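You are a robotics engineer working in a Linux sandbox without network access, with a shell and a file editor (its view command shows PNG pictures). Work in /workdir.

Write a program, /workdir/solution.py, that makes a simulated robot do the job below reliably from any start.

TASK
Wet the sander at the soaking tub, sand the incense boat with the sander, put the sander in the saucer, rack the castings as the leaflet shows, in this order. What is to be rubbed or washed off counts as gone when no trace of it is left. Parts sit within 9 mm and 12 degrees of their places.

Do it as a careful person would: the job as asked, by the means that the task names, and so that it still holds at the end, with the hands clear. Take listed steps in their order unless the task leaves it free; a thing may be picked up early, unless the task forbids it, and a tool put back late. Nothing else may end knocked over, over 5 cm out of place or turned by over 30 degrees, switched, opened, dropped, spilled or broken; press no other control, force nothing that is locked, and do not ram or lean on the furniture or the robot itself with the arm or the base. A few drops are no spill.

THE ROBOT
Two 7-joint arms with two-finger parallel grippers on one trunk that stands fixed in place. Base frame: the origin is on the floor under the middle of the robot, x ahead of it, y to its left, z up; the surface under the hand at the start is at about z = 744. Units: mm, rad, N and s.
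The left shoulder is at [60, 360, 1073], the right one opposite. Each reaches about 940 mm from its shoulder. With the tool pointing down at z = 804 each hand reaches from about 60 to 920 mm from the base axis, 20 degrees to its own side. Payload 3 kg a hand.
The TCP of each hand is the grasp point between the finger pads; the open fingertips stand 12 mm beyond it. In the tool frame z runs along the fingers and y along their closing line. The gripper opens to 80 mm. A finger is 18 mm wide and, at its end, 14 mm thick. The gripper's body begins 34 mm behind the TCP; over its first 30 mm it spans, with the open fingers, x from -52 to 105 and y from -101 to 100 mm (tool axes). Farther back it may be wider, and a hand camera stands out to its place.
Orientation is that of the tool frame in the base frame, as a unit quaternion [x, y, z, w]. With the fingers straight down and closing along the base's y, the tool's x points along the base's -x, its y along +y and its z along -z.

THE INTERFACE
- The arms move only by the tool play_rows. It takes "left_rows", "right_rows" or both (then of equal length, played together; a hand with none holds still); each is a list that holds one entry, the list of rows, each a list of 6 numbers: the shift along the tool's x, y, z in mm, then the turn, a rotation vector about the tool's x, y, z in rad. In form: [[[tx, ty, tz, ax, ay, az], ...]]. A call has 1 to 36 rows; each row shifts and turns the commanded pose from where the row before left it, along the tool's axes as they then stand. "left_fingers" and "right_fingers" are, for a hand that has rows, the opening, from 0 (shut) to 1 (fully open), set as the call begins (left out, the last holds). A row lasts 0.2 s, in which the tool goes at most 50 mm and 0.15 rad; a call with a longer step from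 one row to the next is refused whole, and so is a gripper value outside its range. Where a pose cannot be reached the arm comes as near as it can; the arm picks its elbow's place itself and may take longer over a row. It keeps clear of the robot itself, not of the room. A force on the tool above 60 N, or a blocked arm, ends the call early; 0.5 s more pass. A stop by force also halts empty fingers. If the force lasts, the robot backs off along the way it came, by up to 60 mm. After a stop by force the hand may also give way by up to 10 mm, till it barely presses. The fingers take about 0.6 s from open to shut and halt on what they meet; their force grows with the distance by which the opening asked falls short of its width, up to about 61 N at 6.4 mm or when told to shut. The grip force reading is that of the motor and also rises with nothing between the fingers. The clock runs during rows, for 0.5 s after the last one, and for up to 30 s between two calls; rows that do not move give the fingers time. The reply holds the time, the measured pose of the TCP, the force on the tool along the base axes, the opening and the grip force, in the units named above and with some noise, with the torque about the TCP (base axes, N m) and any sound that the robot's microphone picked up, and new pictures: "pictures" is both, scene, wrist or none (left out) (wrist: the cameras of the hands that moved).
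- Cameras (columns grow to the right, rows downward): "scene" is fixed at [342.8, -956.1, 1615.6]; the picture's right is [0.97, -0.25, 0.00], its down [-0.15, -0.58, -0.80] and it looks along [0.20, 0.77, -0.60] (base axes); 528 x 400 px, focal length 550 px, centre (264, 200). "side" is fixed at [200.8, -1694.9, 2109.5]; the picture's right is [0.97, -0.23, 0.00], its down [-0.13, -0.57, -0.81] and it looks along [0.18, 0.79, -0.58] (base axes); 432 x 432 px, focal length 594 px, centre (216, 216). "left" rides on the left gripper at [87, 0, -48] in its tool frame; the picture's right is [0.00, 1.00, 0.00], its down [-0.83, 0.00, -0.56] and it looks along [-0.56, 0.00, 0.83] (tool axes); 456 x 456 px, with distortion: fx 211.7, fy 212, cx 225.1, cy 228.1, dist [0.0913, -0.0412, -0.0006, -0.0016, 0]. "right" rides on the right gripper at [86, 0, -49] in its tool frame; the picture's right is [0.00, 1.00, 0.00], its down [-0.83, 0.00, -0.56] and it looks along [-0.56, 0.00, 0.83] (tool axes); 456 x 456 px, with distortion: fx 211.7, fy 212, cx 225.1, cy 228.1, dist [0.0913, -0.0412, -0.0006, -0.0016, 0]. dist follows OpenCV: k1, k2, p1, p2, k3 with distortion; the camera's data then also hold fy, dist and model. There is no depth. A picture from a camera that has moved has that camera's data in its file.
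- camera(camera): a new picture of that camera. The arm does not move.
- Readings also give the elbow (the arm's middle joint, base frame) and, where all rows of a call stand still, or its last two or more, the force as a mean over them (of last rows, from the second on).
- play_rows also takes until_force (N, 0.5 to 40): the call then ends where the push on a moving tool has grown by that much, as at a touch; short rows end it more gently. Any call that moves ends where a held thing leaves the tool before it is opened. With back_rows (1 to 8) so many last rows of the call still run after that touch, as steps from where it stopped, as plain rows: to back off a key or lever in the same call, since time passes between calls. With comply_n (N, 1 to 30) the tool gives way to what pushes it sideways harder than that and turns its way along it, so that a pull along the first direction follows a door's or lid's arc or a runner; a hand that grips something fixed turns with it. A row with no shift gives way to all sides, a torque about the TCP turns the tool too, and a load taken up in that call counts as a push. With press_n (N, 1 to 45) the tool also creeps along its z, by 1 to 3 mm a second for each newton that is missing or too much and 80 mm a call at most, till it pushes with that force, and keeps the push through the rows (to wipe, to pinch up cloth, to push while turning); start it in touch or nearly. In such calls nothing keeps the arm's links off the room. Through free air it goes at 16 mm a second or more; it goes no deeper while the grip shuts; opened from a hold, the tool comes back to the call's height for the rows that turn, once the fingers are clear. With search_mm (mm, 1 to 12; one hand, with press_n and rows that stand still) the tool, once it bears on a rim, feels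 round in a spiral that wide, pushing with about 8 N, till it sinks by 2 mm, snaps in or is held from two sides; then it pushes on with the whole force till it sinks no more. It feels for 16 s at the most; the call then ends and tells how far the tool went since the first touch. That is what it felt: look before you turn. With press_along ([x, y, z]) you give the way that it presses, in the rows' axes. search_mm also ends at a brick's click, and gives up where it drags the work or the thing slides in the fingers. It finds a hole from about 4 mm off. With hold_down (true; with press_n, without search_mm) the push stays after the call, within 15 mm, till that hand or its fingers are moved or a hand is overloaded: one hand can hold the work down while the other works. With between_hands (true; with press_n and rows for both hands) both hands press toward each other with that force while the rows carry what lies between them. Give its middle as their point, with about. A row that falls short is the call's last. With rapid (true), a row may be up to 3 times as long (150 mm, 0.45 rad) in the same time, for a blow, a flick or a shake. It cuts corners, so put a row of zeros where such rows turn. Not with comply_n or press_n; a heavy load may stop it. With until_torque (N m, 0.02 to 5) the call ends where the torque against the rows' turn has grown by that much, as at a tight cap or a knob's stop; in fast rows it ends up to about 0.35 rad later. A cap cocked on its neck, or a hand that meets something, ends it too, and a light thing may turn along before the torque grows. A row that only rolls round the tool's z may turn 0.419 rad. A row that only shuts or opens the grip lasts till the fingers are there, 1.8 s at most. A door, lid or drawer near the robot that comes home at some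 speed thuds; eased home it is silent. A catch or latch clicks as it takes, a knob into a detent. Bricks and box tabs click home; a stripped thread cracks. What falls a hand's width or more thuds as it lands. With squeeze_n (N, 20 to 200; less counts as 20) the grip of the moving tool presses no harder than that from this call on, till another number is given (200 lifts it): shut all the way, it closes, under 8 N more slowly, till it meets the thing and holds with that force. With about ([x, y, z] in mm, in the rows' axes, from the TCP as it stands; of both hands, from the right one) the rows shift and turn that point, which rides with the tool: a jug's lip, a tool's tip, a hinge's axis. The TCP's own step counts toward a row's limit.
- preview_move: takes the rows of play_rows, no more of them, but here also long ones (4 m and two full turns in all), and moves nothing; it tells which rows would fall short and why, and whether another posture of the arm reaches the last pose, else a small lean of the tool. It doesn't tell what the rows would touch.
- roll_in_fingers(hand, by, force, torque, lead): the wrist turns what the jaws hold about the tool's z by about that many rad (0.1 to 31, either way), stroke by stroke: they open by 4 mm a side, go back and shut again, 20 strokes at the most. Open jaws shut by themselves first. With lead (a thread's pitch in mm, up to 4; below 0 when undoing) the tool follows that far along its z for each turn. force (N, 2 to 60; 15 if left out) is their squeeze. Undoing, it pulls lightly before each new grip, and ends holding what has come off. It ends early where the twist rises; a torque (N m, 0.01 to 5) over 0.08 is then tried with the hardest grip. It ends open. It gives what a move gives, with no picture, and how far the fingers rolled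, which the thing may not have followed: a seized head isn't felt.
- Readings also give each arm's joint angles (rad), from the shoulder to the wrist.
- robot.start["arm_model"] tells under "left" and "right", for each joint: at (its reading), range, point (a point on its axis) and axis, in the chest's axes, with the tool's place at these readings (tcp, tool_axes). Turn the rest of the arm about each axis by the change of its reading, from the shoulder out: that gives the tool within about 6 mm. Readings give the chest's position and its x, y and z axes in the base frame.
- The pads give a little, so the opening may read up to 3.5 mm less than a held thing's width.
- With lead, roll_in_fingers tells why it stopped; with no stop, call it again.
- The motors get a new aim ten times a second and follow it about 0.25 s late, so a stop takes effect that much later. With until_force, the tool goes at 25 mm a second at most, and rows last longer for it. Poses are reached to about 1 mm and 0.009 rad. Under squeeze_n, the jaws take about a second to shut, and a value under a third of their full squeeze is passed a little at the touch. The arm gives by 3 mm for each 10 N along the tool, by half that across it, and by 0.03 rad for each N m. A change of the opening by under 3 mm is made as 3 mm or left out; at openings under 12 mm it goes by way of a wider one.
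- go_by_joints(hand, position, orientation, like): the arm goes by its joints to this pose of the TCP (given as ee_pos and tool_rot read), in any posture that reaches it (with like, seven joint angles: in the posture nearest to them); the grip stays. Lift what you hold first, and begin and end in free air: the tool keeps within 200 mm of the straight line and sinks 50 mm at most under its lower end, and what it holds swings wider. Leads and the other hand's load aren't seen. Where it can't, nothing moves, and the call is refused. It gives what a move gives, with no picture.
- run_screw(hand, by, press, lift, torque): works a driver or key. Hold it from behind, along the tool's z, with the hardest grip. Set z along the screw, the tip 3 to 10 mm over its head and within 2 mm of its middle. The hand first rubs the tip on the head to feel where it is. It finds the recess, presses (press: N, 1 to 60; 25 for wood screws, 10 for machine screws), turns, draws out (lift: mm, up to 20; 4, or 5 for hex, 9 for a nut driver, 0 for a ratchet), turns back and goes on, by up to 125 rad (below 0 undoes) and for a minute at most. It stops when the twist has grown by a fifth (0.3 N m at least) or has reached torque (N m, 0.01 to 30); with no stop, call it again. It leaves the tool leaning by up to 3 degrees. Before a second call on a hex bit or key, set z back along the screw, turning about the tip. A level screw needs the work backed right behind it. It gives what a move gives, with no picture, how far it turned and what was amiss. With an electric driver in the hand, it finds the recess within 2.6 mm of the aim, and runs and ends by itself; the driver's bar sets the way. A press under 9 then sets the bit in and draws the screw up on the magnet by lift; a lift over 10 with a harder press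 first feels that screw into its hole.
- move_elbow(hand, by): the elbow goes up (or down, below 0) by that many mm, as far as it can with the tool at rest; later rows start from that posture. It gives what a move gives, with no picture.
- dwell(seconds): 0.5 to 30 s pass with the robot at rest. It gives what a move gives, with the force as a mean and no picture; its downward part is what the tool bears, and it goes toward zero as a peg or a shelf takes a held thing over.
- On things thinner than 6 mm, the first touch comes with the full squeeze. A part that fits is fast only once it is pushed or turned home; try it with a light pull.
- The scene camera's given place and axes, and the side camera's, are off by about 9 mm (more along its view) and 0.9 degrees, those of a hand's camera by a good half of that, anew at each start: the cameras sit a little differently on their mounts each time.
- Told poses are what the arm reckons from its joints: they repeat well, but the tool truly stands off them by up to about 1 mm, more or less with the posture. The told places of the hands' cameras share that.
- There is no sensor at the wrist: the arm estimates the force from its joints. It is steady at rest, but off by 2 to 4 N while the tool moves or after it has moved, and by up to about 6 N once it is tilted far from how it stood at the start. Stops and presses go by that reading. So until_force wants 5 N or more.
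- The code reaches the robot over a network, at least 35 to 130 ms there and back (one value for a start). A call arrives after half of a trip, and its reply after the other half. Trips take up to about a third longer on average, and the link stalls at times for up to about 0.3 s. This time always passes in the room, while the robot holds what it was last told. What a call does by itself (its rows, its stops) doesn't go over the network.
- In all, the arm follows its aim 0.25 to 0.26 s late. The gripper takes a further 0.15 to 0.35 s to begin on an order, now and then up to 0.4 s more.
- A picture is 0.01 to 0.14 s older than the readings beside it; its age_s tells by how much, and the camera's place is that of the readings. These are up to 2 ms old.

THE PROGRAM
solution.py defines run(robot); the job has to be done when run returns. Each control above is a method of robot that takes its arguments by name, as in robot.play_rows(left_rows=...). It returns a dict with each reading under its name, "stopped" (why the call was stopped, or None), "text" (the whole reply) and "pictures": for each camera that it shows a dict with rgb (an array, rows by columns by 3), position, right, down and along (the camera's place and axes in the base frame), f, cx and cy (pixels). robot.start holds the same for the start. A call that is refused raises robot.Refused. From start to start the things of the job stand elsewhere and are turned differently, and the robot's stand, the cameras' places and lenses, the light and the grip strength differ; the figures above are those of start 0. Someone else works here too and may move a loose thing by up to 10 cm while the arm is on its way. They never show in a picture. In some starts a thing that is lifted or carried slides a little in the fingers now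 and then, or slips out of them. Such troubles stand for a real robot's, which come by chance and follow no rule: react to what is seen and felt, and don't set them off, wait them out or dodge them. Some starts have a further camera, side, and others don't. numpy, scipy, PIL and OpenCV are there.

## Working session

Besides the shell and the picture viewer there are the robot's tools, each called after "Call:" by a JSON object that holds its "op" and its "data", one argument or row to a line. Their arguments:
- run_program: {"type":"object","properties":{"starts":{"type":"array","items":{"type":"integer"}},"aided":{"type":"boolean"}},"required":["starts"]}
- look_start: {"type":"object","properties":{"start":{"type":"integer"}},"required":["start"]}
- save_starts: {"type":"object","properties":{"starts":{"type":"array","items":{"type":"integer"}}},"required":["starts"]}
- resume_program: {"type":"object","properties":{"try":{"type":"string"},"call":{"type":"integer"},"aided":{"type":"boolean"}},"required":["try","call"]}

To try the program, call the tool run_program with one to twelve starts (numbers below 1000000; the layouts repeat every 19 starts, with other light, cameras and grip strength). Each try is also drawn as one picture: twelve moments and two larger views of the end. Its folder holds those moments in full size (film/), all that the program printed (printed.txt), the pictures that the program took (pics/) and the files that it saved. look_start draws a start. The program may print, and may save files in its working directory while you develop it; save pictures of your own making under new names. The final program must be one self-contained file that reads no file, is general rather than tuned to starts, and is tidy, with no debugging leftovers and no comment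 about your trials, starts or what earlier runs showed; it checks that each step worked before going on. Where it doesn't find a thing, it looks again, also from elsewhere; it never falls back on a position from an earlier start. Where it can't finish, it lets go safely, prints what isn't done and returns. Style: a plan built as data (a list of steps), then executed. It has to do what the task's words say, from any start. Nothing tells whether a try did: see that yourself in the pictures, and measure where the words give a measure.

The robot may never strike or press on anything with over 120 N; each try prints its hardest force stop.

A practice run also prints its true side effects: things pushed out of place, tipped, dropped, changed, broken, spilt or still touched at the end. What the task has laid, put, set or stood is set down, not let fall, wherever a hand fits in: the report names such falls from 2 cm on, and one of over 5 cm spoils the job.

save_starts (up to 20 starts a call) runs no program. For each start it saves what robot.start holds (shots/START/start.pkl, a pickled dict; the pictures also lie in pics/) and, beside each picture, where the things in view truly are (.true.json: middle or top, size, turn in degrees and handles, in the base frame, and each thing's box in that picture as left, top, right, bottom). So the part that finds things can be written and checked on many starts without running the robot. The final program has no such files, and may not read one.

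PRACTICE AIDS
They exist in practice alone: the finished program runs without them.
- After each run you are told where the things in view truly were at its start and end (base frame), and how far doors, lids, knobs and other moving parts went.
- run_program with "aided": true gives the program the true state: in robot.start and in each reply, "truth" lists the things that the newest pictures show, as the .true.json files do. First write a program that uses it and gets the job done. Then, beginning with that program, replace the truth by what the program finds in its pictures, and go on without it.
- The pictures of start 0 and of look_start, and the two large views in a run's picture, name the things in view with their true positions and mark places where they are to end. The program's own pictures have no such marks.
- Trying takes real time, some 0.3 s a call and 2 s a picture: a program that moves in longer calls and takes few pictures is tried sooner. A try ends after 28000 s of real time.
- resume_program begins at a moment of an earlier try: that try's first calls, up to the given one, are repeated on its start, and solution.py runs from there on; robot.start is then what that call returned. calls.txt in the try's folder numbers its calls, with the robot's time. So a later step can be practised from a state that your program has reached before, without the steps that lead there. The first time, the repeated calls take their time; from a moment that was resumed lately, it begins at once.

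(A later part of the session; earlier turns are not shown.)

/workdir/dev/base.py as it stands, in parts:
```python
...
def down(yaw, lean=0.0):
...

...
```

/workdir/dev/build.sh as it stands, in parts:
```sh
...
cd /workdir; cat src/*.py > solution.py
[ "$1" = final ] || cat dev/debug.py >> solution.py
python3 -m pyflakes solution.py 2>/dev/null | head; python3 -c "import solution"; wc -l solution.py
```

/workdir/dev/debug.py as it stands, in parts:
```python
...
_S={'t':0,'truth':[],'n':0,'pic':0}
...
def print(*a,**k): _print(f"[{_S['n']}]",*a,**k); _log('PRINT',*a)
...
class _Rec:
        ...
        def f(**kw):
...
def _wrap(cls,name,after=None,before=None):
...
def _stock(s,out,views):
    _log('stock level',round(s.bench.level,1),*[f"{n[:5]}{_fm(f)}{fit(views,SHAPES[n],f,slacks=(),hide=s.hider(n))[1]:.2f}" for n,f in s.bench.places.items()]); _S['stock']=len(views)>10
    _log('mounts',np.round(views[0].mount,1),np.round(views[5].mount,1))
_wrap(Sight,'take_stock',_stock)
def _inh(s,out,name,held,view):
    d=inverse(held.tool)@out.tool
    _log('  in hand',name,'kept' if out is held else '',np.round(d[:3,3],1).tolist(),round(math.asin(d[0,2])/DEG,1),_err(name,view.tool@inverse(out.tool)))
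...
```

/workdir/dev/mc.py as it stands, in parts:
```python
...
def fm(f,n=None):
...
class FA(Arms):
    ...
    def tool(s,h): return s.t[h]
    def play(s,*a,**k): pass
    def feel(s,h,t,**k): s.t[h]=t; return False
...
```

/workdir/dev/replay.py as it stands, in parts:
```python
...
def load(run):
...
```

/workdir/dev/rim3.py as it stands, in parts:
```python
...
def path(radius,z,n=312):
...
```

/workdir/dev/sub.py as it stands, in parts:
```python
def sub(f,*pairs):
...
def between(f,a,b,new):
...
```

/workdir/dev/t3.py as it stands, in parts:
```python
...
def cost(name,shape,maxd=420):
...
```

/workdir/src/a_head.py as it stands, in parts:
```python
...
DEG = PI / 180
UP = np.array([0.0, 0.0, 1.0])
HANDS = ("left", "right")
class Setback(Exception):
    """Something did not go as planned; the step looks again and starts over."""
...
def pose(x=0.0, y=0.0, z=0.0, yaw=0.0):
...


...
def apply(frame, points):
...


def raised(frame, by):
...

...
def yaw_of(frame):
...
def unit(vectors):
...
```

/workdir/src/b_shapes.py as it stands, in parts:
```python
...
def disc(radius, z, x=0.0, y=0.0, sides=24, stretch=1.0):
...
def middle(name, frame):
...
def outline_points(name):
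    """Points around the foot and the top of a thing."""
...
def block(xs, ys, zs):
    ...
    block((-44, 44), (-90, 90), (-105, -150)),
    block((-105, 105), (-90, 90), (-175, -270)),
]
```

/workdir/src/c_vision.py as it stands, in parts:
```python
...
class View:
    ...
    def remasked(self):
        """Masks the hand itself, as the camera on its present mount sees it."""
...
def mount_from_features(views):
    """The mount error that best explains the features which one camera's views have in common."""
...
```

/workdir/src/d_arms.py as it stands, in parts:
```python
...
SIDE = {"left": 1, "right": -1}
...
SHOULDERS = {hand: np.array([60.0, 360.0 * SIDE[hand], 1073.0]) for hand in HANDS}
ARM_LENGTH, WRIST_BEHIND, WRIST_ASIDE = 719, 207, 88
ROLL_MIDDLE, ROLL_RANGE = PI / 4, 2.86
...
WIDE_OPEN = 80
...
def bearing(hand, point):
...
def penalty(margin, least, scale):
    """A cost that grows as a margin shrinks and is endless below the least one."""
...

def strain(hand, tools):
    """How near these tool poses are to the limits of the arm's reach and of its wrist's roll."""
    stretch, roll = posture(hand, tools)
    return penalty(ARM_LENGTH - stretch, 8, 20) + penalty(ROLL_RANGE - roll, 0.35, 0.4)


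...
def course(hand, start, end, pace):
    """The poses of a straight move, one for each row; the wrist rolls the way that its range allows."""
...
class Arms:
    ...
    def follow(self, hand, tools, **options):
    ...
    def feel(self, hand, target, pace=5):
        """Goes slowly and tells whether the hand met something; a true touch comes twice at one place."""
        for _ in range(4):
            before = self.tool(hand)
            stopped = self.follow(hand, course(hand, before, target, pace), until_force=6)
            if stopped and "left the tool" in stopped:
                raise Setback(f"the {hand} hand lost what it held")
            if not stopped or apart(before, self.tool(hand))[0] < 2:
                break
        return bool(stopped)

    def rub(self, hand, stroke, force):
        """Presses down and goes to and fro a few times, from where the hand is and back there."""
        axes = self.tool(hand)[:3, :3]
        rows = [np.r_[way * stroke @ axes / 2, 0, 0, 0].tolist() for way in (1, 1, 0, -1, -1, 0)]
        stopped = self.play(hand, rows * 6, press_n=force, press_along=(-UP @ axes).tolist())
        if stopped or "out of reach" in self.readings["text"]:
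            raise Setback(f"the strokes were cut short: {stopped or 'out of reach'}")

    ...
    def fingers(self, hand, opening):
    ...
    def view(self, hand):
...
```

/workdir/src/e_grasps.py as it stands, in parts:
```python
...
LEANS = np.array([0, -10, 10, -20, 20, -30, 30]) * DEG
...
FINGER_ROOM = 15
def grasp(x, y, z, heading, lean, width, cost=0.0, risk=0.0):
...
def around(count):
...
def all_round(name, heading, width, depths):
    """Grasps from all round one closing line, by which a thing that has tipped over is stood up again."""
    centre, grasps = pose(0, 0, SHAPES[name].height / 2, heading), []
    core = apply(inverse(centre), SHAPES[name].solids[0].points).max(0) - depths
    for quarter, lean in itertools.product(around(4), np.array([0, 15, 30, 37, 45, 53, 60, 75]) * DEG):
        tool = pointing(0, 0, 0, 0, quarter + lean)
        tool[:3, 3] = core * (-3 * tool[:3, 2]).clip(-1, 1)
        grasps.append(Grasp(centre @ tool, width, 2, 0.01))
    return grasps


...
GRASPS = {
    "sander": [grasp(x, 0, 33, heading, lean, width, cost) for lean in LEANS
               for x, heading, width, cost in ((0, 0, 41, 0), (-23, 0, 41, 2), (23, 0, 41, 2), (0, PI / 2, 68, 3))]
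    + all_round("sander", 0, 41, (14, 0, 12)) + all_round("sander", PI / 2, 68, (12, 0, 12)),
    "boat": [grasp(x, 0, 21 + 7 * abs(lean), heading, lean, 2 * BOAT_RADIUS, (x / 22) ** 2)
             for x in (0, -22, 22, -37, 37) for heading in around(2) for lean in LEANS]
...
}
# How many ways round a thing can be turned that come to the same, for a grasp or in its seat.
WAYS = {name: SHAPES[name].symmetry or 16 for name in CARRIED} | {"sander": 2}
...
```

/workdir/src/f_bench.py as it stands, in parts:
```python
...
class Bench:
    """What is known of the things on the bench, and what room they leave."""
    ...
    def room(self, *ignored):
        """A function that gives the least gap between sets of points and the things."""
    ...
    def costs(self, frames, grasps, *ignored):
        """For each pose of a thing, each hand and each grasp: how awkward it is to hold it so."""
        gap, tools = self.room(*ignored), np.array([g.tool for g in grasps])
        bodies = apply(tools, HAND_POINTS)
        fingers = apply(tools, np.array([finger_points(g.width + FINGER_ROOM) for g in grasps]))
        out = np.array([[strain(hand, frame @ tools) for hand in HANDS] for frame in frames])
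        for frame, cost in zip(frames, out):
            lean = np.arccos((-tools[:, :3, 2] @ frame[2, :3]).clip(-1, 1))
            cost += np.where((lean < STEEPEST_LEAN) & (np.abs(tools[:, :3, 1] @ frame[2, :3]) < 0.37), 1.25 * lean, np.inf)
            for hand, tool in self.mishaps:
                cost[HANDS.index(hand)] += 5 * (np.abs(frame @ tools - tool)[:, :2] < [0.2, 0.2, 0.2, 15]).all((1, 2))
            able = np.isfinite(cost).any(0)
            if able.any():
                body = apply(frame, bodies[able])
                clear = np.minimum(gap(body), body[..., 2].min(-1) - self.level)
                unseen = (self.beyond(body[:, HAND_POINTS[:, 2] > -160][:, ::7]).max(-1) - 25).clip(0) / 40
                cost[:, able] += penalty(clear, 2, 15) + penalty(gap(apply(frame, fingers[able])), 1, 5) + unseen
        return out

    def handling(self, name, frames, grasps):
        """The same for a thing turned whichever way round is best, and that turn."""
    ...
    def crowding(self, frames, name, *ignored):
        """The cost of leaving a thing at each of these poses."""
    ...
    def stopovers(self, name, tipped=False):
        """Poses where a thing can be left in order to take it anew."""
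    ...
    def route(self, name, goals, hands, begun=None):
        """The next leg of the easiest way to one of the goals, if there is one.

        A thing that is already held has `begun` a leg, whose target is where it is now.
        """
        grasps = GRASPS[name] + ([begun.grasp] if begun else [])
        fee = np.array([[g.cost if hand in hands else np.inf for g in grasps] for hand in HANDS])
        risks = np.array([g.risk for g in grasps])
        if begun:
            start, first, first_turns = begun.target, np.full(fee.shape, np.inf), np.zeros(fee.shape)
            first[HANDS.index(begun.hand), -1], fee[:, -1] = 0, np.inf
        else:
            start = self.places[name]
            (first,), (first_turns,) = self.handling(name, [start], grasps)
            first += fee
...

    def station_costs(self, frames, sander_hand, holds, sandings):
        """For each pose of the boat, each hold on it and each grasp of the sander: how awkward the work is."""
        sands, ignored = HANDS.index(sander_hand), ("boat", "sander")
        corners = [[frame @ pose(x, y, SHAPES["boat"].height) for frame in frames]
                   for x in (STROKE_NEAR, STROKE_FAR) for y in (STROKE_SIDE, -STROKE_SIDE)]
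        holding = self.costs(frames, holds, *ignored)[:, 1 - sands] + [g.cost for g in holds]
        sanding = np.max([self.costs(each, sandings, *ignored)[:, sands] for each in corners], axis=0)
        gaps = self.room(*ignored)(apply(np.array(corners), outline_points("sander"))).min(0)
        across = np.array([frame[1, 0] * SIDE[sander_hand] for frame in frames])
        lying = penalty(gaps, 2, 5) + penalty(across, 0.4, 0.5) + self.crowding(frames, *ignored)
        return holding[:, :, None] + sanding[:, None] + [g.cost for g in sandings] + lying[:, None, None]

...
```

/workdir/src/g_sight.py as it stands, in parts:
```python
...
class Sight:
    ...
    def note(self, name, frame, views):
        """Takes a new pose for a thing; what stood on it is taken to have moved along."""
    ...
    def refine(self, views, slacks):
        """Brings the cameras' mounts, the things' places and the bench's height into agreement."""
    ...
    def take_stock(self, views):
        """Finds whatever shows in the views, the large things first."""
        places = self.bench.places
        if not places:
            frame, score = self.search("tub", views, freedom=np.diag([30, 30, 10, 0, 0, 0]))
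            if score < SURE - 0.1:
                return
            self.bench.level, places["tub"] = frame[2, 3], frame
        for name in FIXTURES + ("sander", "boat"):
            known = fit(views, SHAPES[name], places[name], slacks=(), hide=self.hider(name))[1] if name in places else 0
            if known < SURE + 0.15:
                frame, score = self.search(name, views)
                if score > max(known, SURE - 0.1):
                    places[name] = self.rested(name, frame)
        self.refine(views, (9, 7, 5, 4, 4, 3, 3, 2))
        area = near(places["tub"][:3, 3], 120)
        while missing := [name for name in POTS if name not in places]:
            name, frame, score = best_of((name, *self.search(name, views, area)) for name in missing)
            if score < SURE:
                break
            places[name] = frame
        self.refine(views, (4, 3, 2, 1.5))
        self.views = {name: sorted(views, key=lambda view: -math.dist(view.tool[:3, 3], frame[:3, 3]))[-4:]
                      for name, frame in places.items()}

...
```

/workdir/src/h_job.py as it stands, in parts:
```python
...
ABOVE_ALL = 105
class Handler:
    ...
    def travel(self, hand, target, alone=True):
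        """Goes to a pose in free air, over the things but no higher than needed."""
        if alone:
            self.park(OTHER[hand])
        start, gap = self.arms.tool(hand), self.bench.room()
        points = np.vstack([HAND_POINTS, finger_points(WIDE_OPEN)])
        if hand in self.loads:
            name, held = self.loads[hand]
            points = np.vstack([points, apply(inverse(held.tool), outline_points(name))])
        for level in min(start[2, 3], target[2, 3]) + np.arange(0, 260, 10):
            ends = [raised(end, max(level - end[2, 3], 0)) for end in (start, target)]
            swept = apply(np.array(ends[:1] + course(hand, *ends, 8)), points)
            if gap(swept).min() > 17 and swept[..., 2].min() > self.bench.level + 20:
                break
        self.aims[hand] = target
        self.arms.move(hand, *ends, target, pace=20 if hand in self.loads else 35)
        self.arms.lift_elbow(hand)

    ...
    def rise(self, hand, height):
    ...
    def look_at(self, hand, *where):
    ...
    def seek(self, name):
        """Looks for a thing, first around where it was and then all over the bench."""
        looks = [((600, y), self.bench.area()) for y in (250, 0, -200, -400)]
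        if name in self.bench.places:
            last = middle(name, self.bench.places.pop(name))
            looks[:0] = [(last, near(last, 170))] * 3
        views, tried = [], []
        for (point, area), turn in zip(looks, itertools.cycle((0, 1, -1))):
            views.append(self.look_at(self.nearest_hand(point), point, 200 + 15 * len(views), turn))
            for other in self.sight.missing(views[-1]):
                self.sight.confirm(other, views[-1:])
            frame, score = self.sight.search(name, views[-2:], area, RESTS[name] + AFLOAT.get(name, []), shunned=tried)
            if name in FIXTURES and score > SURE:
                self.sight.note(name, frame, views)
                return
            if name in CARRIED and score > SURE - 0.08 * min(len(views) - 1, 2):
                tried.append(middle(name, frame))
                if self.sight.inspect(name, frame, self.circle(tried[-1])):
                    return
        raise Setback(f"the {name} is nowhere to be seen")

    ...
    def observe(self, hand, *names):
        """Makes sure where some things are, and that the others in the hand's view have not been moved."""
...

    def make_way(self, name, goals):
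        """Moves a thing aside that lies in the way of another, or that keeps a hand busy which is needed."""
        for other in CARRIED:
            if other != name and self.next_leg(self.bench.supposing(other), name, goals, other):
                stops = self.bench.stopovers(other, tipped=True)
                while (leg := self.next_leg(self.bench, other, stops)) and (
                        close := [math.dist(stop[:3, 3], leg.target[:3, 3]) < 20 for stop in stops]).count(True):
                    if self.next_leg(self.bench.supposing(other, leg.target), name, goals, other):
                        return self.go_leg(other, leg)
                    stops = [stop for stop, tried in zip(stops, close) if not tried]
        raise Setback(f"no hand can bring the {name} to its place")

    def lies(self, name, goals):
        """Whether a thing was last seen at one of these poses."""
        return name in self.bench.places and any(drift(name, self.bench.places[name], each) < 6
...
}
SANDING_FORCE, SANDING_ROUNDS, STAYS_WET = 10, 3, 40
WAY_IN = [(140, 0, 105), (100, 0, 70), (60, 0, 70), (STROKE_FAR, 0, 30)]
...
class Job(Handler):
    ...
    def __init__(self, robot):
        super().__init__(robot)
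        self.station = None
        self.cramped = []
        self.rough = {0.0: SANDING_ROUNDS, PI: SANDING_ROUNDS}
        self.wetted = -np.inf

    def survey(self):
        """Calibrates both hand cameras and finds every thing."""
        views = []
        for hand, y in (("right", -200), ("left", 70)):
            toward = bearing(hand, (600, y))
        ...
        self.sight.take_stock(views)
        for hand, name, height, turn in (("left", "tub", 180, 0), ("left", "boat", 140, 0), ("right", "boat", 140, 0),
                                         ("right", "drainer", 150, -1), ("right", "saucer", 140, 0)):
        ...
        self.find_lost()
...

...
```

```bash
cd /workdir; python3 dev/replay.py 024_16 243 246 | cut -c1-260;  python3 - <<'EOF'
import sys; sys.path.insert(0,'dev')
from sub import *
sub('src/b_shapes.py',('''    block((-105, 105), (-90, 90), (-175, -270)),
''',''))
sub('src/d_arms.py',
('''def strain(''','''def wrist_points(hand, tools):
    """For tool poses: points a little above the underside of the wrist and of the forearm's end."""
    axis = tools[..., :3, 2]
    behind = tools[..., :3, 3] - WRIST_BEHIND * axis
    onward = unit(SHOULDERS[hand] - behind)
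    hinge = unit(np.cross(axis, onward))
    joint = behind + WRIST_ASIDE * np.cross(hinge, axis)
    return np.stack([behind] + [joint + a * hinge + b * onward for a in (-60, 0, 60) for b in (0, 50, 100)], -2) - 35 * UP


def strain('''),
('WRIST_ASIDE = 719, 207, 88','WRIST_ASIDE, WRIST_SKIN = 719, 207, 88, 25'),
('''            if stopped and "left the tool" in stopped:
                raise Setback(f"the {hand} hand lost what it held")
''','''            if stopped and ("left the tool" in stopped or "blocked" in stopped):
                raise Setback(f"the {hand} hand fell short: {stopped}")
'''),
('''    def rub(''','''    def pressing(self, hand, force):
        """The options for rows that press straight down."""
        return {"press_n": force, "press_along": (-UP @ self.tool(hand)[:3, :3]).tolist()}

    def rub('''),
('''        axes = self.tool(hand)[:3, :3]
        rows = [np.r_[way * stroke @ axes / 2, 0, 0, 0].tolist() for way in (1, 1, 0, -1, -1, 0)]
        stopped = self.play(hand, rows * 6, press_n=force, press_along=(-UP @ axes).tolist())
''','''        rows = [np.r_[way * stroke @ self.tool(hand)[:3, :3] / 2, 0, 0, 0].tolist() for way in (1, 1, 0, -1, -1, 0)]
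        stopped = self.play(hand, rows * 6, **self.pressing(hand, force))
'''))
sub('src/f_bench.py',
('''1, 5) + unseen
''','''1, 5) + unseen
                wrists = np.array([wrist_points(hand, frame @ tools[able]) for hand in HANDS])
                cost[:, able] += penalty(np.minimum(gap(wrists), wrists[..., 2].min(-1) - self.level), WRIST_SKIN + 8, 5)
'''),
('else np.inf for g in grasps] for hand in HANDS])','else np.inf for g in grasps] for hand in HANDS], float)'),
('''    def station_costs''','''    def dragging(self, name, hands):
        """How a thing can be drawn by its top to where it has more room: the hand, its pose and the shift."""
        frame, gap = self.places[name], self.room(name)
        outline = apply(frame, outline_points(name))
        top = pose(*middle(name, frame)[:2], outline[:, 2].max())
        shifts = [pose(*step) for step in np.vstack([disc(20, 0), disc(40, 0)]) if gap(outline + step / 2) > 0]
        if not shifts:
            return None
        costs = self.costs([top] + [shift @ top for shift in shifts], TOUCHES, name)[:, list(map(HANDS.index, hands))]
        total = costs[0] + costs[1:] + 5 * self.crowding([shift @ frame for shift in shifts], name)[:, None, None]
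        at, hand, touch = np.unravel_index(total.argmin(), total.shape)
        return (hands[hand], top @ TOUCHES[touch].tool, shifts[at]) if total.min() < np.inf else None

    def station_costs'''))
sub('src/e_grasps.py',('''# How many ways round''','''TOUCHES = [grasp(0, 0, 8, heading, lean, -FINGER_ROOM) for heading in around(12) for lean in LEANS[:3]]
# How many ways round'''),('width, 2, 0.01)','width, 2, 0.03)'))
sub('src/h_job.py',
('''            swept = apply(np.array(ends[:1] + course(hand, *ends, 8)), points)
''','''            tools = np.array(ends[:1] + course(hand, *ends, 8))
            swept = np.hstack([apply(tools, points), wrist_points(hand, tools) - WRIST_SKIN * UP])
'''),
('''    def make_way(''','''    def drag(self, name, hand, tool, shift):
        """Draws a thing along with the shut fingers on its top, or in its mouth if that is up."""
        self.travel(hand, raised(tool, 50))
        self.arms.fingers(hand, 0)
        options = self.arms.pressing(hand, 6) if self.arms.feel(hand, raised(tool, -2), pace=3) else {}
        self.arms.follow(hand, course(hand, self.arms.tool(hand), shift @ self.arms.tool(hand), 4), **options)
        self.rise(hand, ABOVE_ALL + 35)
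        self.arms.fingers(hand, WIDE_OPEN)
        self.sight.note(name, shift @ self.bench.places[name], [])
        self.observe(hand, name)

    def make_way('''),
('''                    stops = [stop for stop, tried in zip(stops, close) if not tried]
''','''                    stops = [stop for stop, tried in zip(stops, close) if not tried]
        free = [hand for hand in HANDS if hand not in self.loads]
        if name in self.bench.places and (way := self.bench.dragging(name, free)):
            return self.drag(name, *way)
'''),
('''        """Moves a thing aside that lies in the way of another, or that keeps a hand busy which is needed."""''',
'''        """Moves aside what lies in a thing's way or keeps a hand from it; else draws the thing into the open."""'''))
between('src/h_job.py','        views = []\n        for hand, y in (("right", -200)','        for hand, name, height, turn in','''        views, places = [], self.bench.places
        places.clear()
        for hand, y in zip(("right", "left"), next(self.survey_lines)):
            if "tub" in places:
                y = np.clip(places["tub"][1, 3] - 100, -60, 200)
            toward = bearing(hand, (600, y))
            own = [self.look_at(hand, (x, y + aside * SIDE[hand]), height, turn * DEG - toward / 2, lean * DEG)
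                   for x, aside, height, turn, lean in CALIBRATION_VIEWS]
            self.arms.mounts[hand][:] = mount_from_features(own)
            views += [view.remasked() for view in own]
            self.sight.take_stock(views if places else own)
        if not places:
            raise Setback("the tub is nowhere to be seen")
''')
sub('src/h_job.py',
('''            if name in self.bench.places:
                views.append(self.look_at(hand, self.bench.places[name][:2, 3], height, turn))
''','''            if name in places:
                views.append(self.look_at(hand, places[name][:2, 3], height, turn))
'''),
('''        self.station = None
''','''        self.survey_lines = itertools.cycle([(-200, 70), (-80, 220), (-300, 0)])
        self.station = None
'''),
('SANDING_FORCE, SANDING_ROUNDS','''CALIBRATION_VIEWS = [(560, 90, 345, 0, 15), (570, 0, 240, -65, 0), (600, 0, 220, 0, 25), (510, 0, 200, 0, -15),
                     (570, 0, 240, 65, 0)]
SANDING_FORCE, SANDING_ROUNDS'''))
sub('src/g_sight.py',
('''            self.bench.level, places["tub"] = frame[2, 3], frame
''','''            self.bench.level, places["tub"] = frame[2, 3], frame
        elif len(places) > 3:
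            self.refine(views, (9, 7, 5, 4))
'''))
sub('dev/debug.py',("np.round(views[0].mount,1),np.round(views[5].mount,1))","*[np.round(_S['arms'].mounts[h],1) for h in ('right','left')])"),
("_wrap(Sight,'take_stock',_stock)\n","_wrap(Sight,'take_stock',_stock)\n_wrap(Arms,'__init__',lambda s,*a:_S.update(arms=s))\n"))
sub('dev/mc.py',("    def make_way(","    def drag(s,n,h,t,sh): s.bench.places[n]=sh@s.bench.places[n]; s.out.append(f'DRAG {fm(s.bench.places[n],n)}')\n    def make_way("))
EOF
cat > dev/t15.py <<'EOF'
from lib import *
P,level,border,loads=pickle.load(open(sys.argv[1],'rb')); n=sys.argv[2]
B=Bench(); B.places=P; B.level=level; B.border=border
print({k:(round(f[0,3]),round(f[1,3]),round(yaw_of(f)/DEG)) for k,f in P.items()},{h:l[0] for h,l in loads.items()})
c,_=B.handling(n,[P[n]],GRASPS[n]); print(P[n].round(2),np.isfinite(c[0]).sum(1),c[0].min(1))
st=B.stopovers(n,True); cs,_=B.handling(n,st,GRASPS[n]); up=np.array([f[2,2]>.9 for f in st]); print(len(st),up.sum())
print('lying ok',np.flatnonzero(np.isfinite(cs[~up]).any((0,1))),'up ok',np.flatnonzero(np.isfinite(cs[up]).any((0,1))),'first',np.flatnonzero(np.isfinite(c[0]).any(0)))
print(B.dragging(n,list(HANDS)))
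EOF
python3 dev/t15.py /tmp/fail_8_6.pkl sander;  python3 dev/t15.py runs/024_start5/way.pkl "cube pot"
```

```text
243 r 24 {} 612.7 [762.8, -385.4, 903.0] [-2.6, -2.3, -1.9] 49.6   
244 r 16 {'l_force': 6} 614.8 [763.0, -384.9, 877.6] [-2.6, -2.1, 0.0] 49.6 stopped in row 7 (right hand): the force on the tool changed by as much as was asked; the   
245 r 11 {'l_force': 6} 615.9 [762.5, -385.5, 877.6] [-2.9, -2.1, -0.2] 49.6 stopped in row 2 (right hand): the force on the tool changed by as much as was asked; the   
246 l 3 {} 617.3 [332.9, 430.5, 1122.1] [1.4, -1.9, 0.2] 80.0   
{'tub': (724, 94, 84), 'drainer': (753, -395, -103), 'taper pot': (780, 36, 84), 'second taper pot': (782, 150, 84), 'cube pot': (669, 152, 84), 'six-sided pot': (666, 39, 84), 'saucer': (579, -398, -90), 'leaflet': (1004, -166, -91), 'boat': (647, -160, 75), 'sander': (766, -192, 35)} {}
[[   0.     -0.58    0.81  766.  ]
 [   0.      0.81    0.58 -191.56]
 [  -1.      0.      0.    779.5 ]
 [   0.      0.      0.      1.  ]] [0 4] [ inf 1.23]
296 80
lying ok [65 66 67 68 69 70 71 72 73 74 81 82 83 84 85 86 87 88 89 90] up ok [ 0  1  2  3  4  5  6  7  8  9 10 11 12 13 14 15 16 17 18 19 20 21 22 23 24 25 26 27 28 29 30 31 32 33 34 58 59 60 61 62 63 64 65 66 90 91] first [49 50 51 52]
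('right', array([[  -0.5 ,   -0.87,    0.  ,  782.29],
       [  -0.87,    0.5 ,    0.  , -179.95],
       [   0.  ,    0.  ,   -1.  ,  822.  ],
       [   0.  ,    0.  ,    0.  ,    1.  ]]), array([[  1.  ,  -0.  ,   0.  , -17.32],
       [  0.  ,   1.  ,   0.  ,  10.  ],
       [  0.  ,   0.  ,   1.  ,   0.  ],
       [  0.  ,   0.  ,   0.  ,   1.  ]]))
{'tub': (586, 298, 2), 'leaflet': (944, 56, -80), 'saucer': (536, -95, -78), 'six-sided pot': (548, 228, 41), 'sander': (536, -96, 102), 'boat': (692, -132, -93), 'taper pot': (778, -99, -46), 'drainer': (729, -180, -92), 'second taper pot': (772, -269, -26), 'cube pot': (506, 343, -75)} {}
[[  0.27   0.96   0.   505.95]
 [ -0.96   0.27   0.   342.53]
 [  0.     0.     1.   751.29]
 [  0.     0.     0.     1.  ]] [0 0] [inf inf]
517 81
lying ok [  6   7   8   9  10  11  12  13  14  15  16  17  18  19  20  21  22  23  24  25  26  27  28  29  30  57  58  59  60  61  62  63  64  65  66  67  68  69  70  71  72  73
  74  75  76  77  78  79  80  81  82  83  84  85  86  87  88  89  90  91  92  93  94  95  96  97  98  99 100 101 102 103 104 105 106 107 108 109 110 111 112 113 114 115
 116 117 118 119 120 121 122 123 124 125 126 127 128 129 130 131 132 133 134 135 136 137 138 139 140 141 142 143 144 145 146 147 148 149 150 151 152 153 154 155 156 157
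 158 159 160 161] up ok [ 0  1  2  3  4  5  6 29 30 31 32 33 34 35 36 37 38 39 40 41 42 43 44 45 46 47 48 49 50 51 52 53 54 55 56] first []
('left', array([[ -0.85,   0.5 ,  -0.15, 505.95],
       [  0.49,   0.87,   0.09, 342.53],
       [  0.17,   0.  ,  -0.98, 803.29],
       [  0.  ,   0.  ,   0.  ,   1.  ]]), array([[  1.  ,  -0.  ,   0.  ,  34.64],
       [  0.  ,   1.  ,   0.  , -20.  ],
       [  0.  ,   0.  ,   1.  ,   0.  ],
       [  0.  ,   0.  ,   0.  ,   1.  ]]))
```

```bash
pkill -f dev/mc.py; cd /workdir; cat dev/build.sh; wc -l src/*; cat /tmp/mc1.txt | tail -30
```

```text
#!/bin/bash
cd /workdir; cat src/*.py > solution.py
[ "$1" = final ] || cat dev/debug.py >> solution.py
python3 -m pyflakes solution.py 2>/dev/null | head; python3 -c "import solution"; wc -l solution.py
   83 src/a_head.py
  134 src/b_shapes.py
  306 src/c_vision.py
  153 src/d_arms.py
   95 src/e_grasps.py
  226 src/f_bench.py
  220 src/g_sight.py
  495 src/h_job.py
 1712 total
10 5 ok legs 13 cpu 18 
11 5 ok legs 13 cpu 28 
12 5 ok legs 16 cpu 29 
13 5 ok legs 12 cpu 20 
14 5 ok legs 14 cpu 27 
15 5 ok legs 16 cpu 34 
16 5 ok legs 14 cpu 31 
17 5 ok legs 12 cpu 30 
18 5 ok legs 16 cpu 21 
0 6 ok legs 15 cpu 33 
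1 6 ok legs 14 cpu 24 
2 6 ok legs 16 cpu 28 
3 6 FAILED legs 12 cpu 9 >(917,-203,89) l30 c3 | seco:l w50 l20 c2 >(689,-40,90) l20 c1 | seco:r w50 l20 c1 >(914,-379,22) l20 c4 | WAY FAIL rack the cube pot: no hand can bring the cube pot to its place
4 6 ok legs 11 cpu 8 
5 6 ok legs 14 cpu 25 
6 6 ok legs 13 cpu 35 
7 6 ok legs 14 cpu 54 
8 6 FAILED legs 8 cpu 21 MOVED saucer(579,-398,-90) sand:r w68 l30 c3 >(807,-190,-90) l60 c5 | sand:r w41 l0 c2 SLIP (782,-180,35 T90) WAY FAIL put the sander in the saucer: no hand can bring the sander to its place
9 6 ok legs 15 cpu 31 
10 6 ok legs 13 cpu 18 
11 6 ok legs 14 cpu 35 
12 6 ok legs 16 cpu 15 
13 6 ok legs 13 cpu 36 
14 6 ok legs 13 cpu 19 
15 6 ok legs 13 cpu 11 
16 6 ok legs 10 cpu 10 
17 6 ok legs 12 cpu 8 
18 6 ok legs 19 cpu 28 
0 7 ok legs 17 cpu 31 
1 7 ok legs 14 cpu 21 
```

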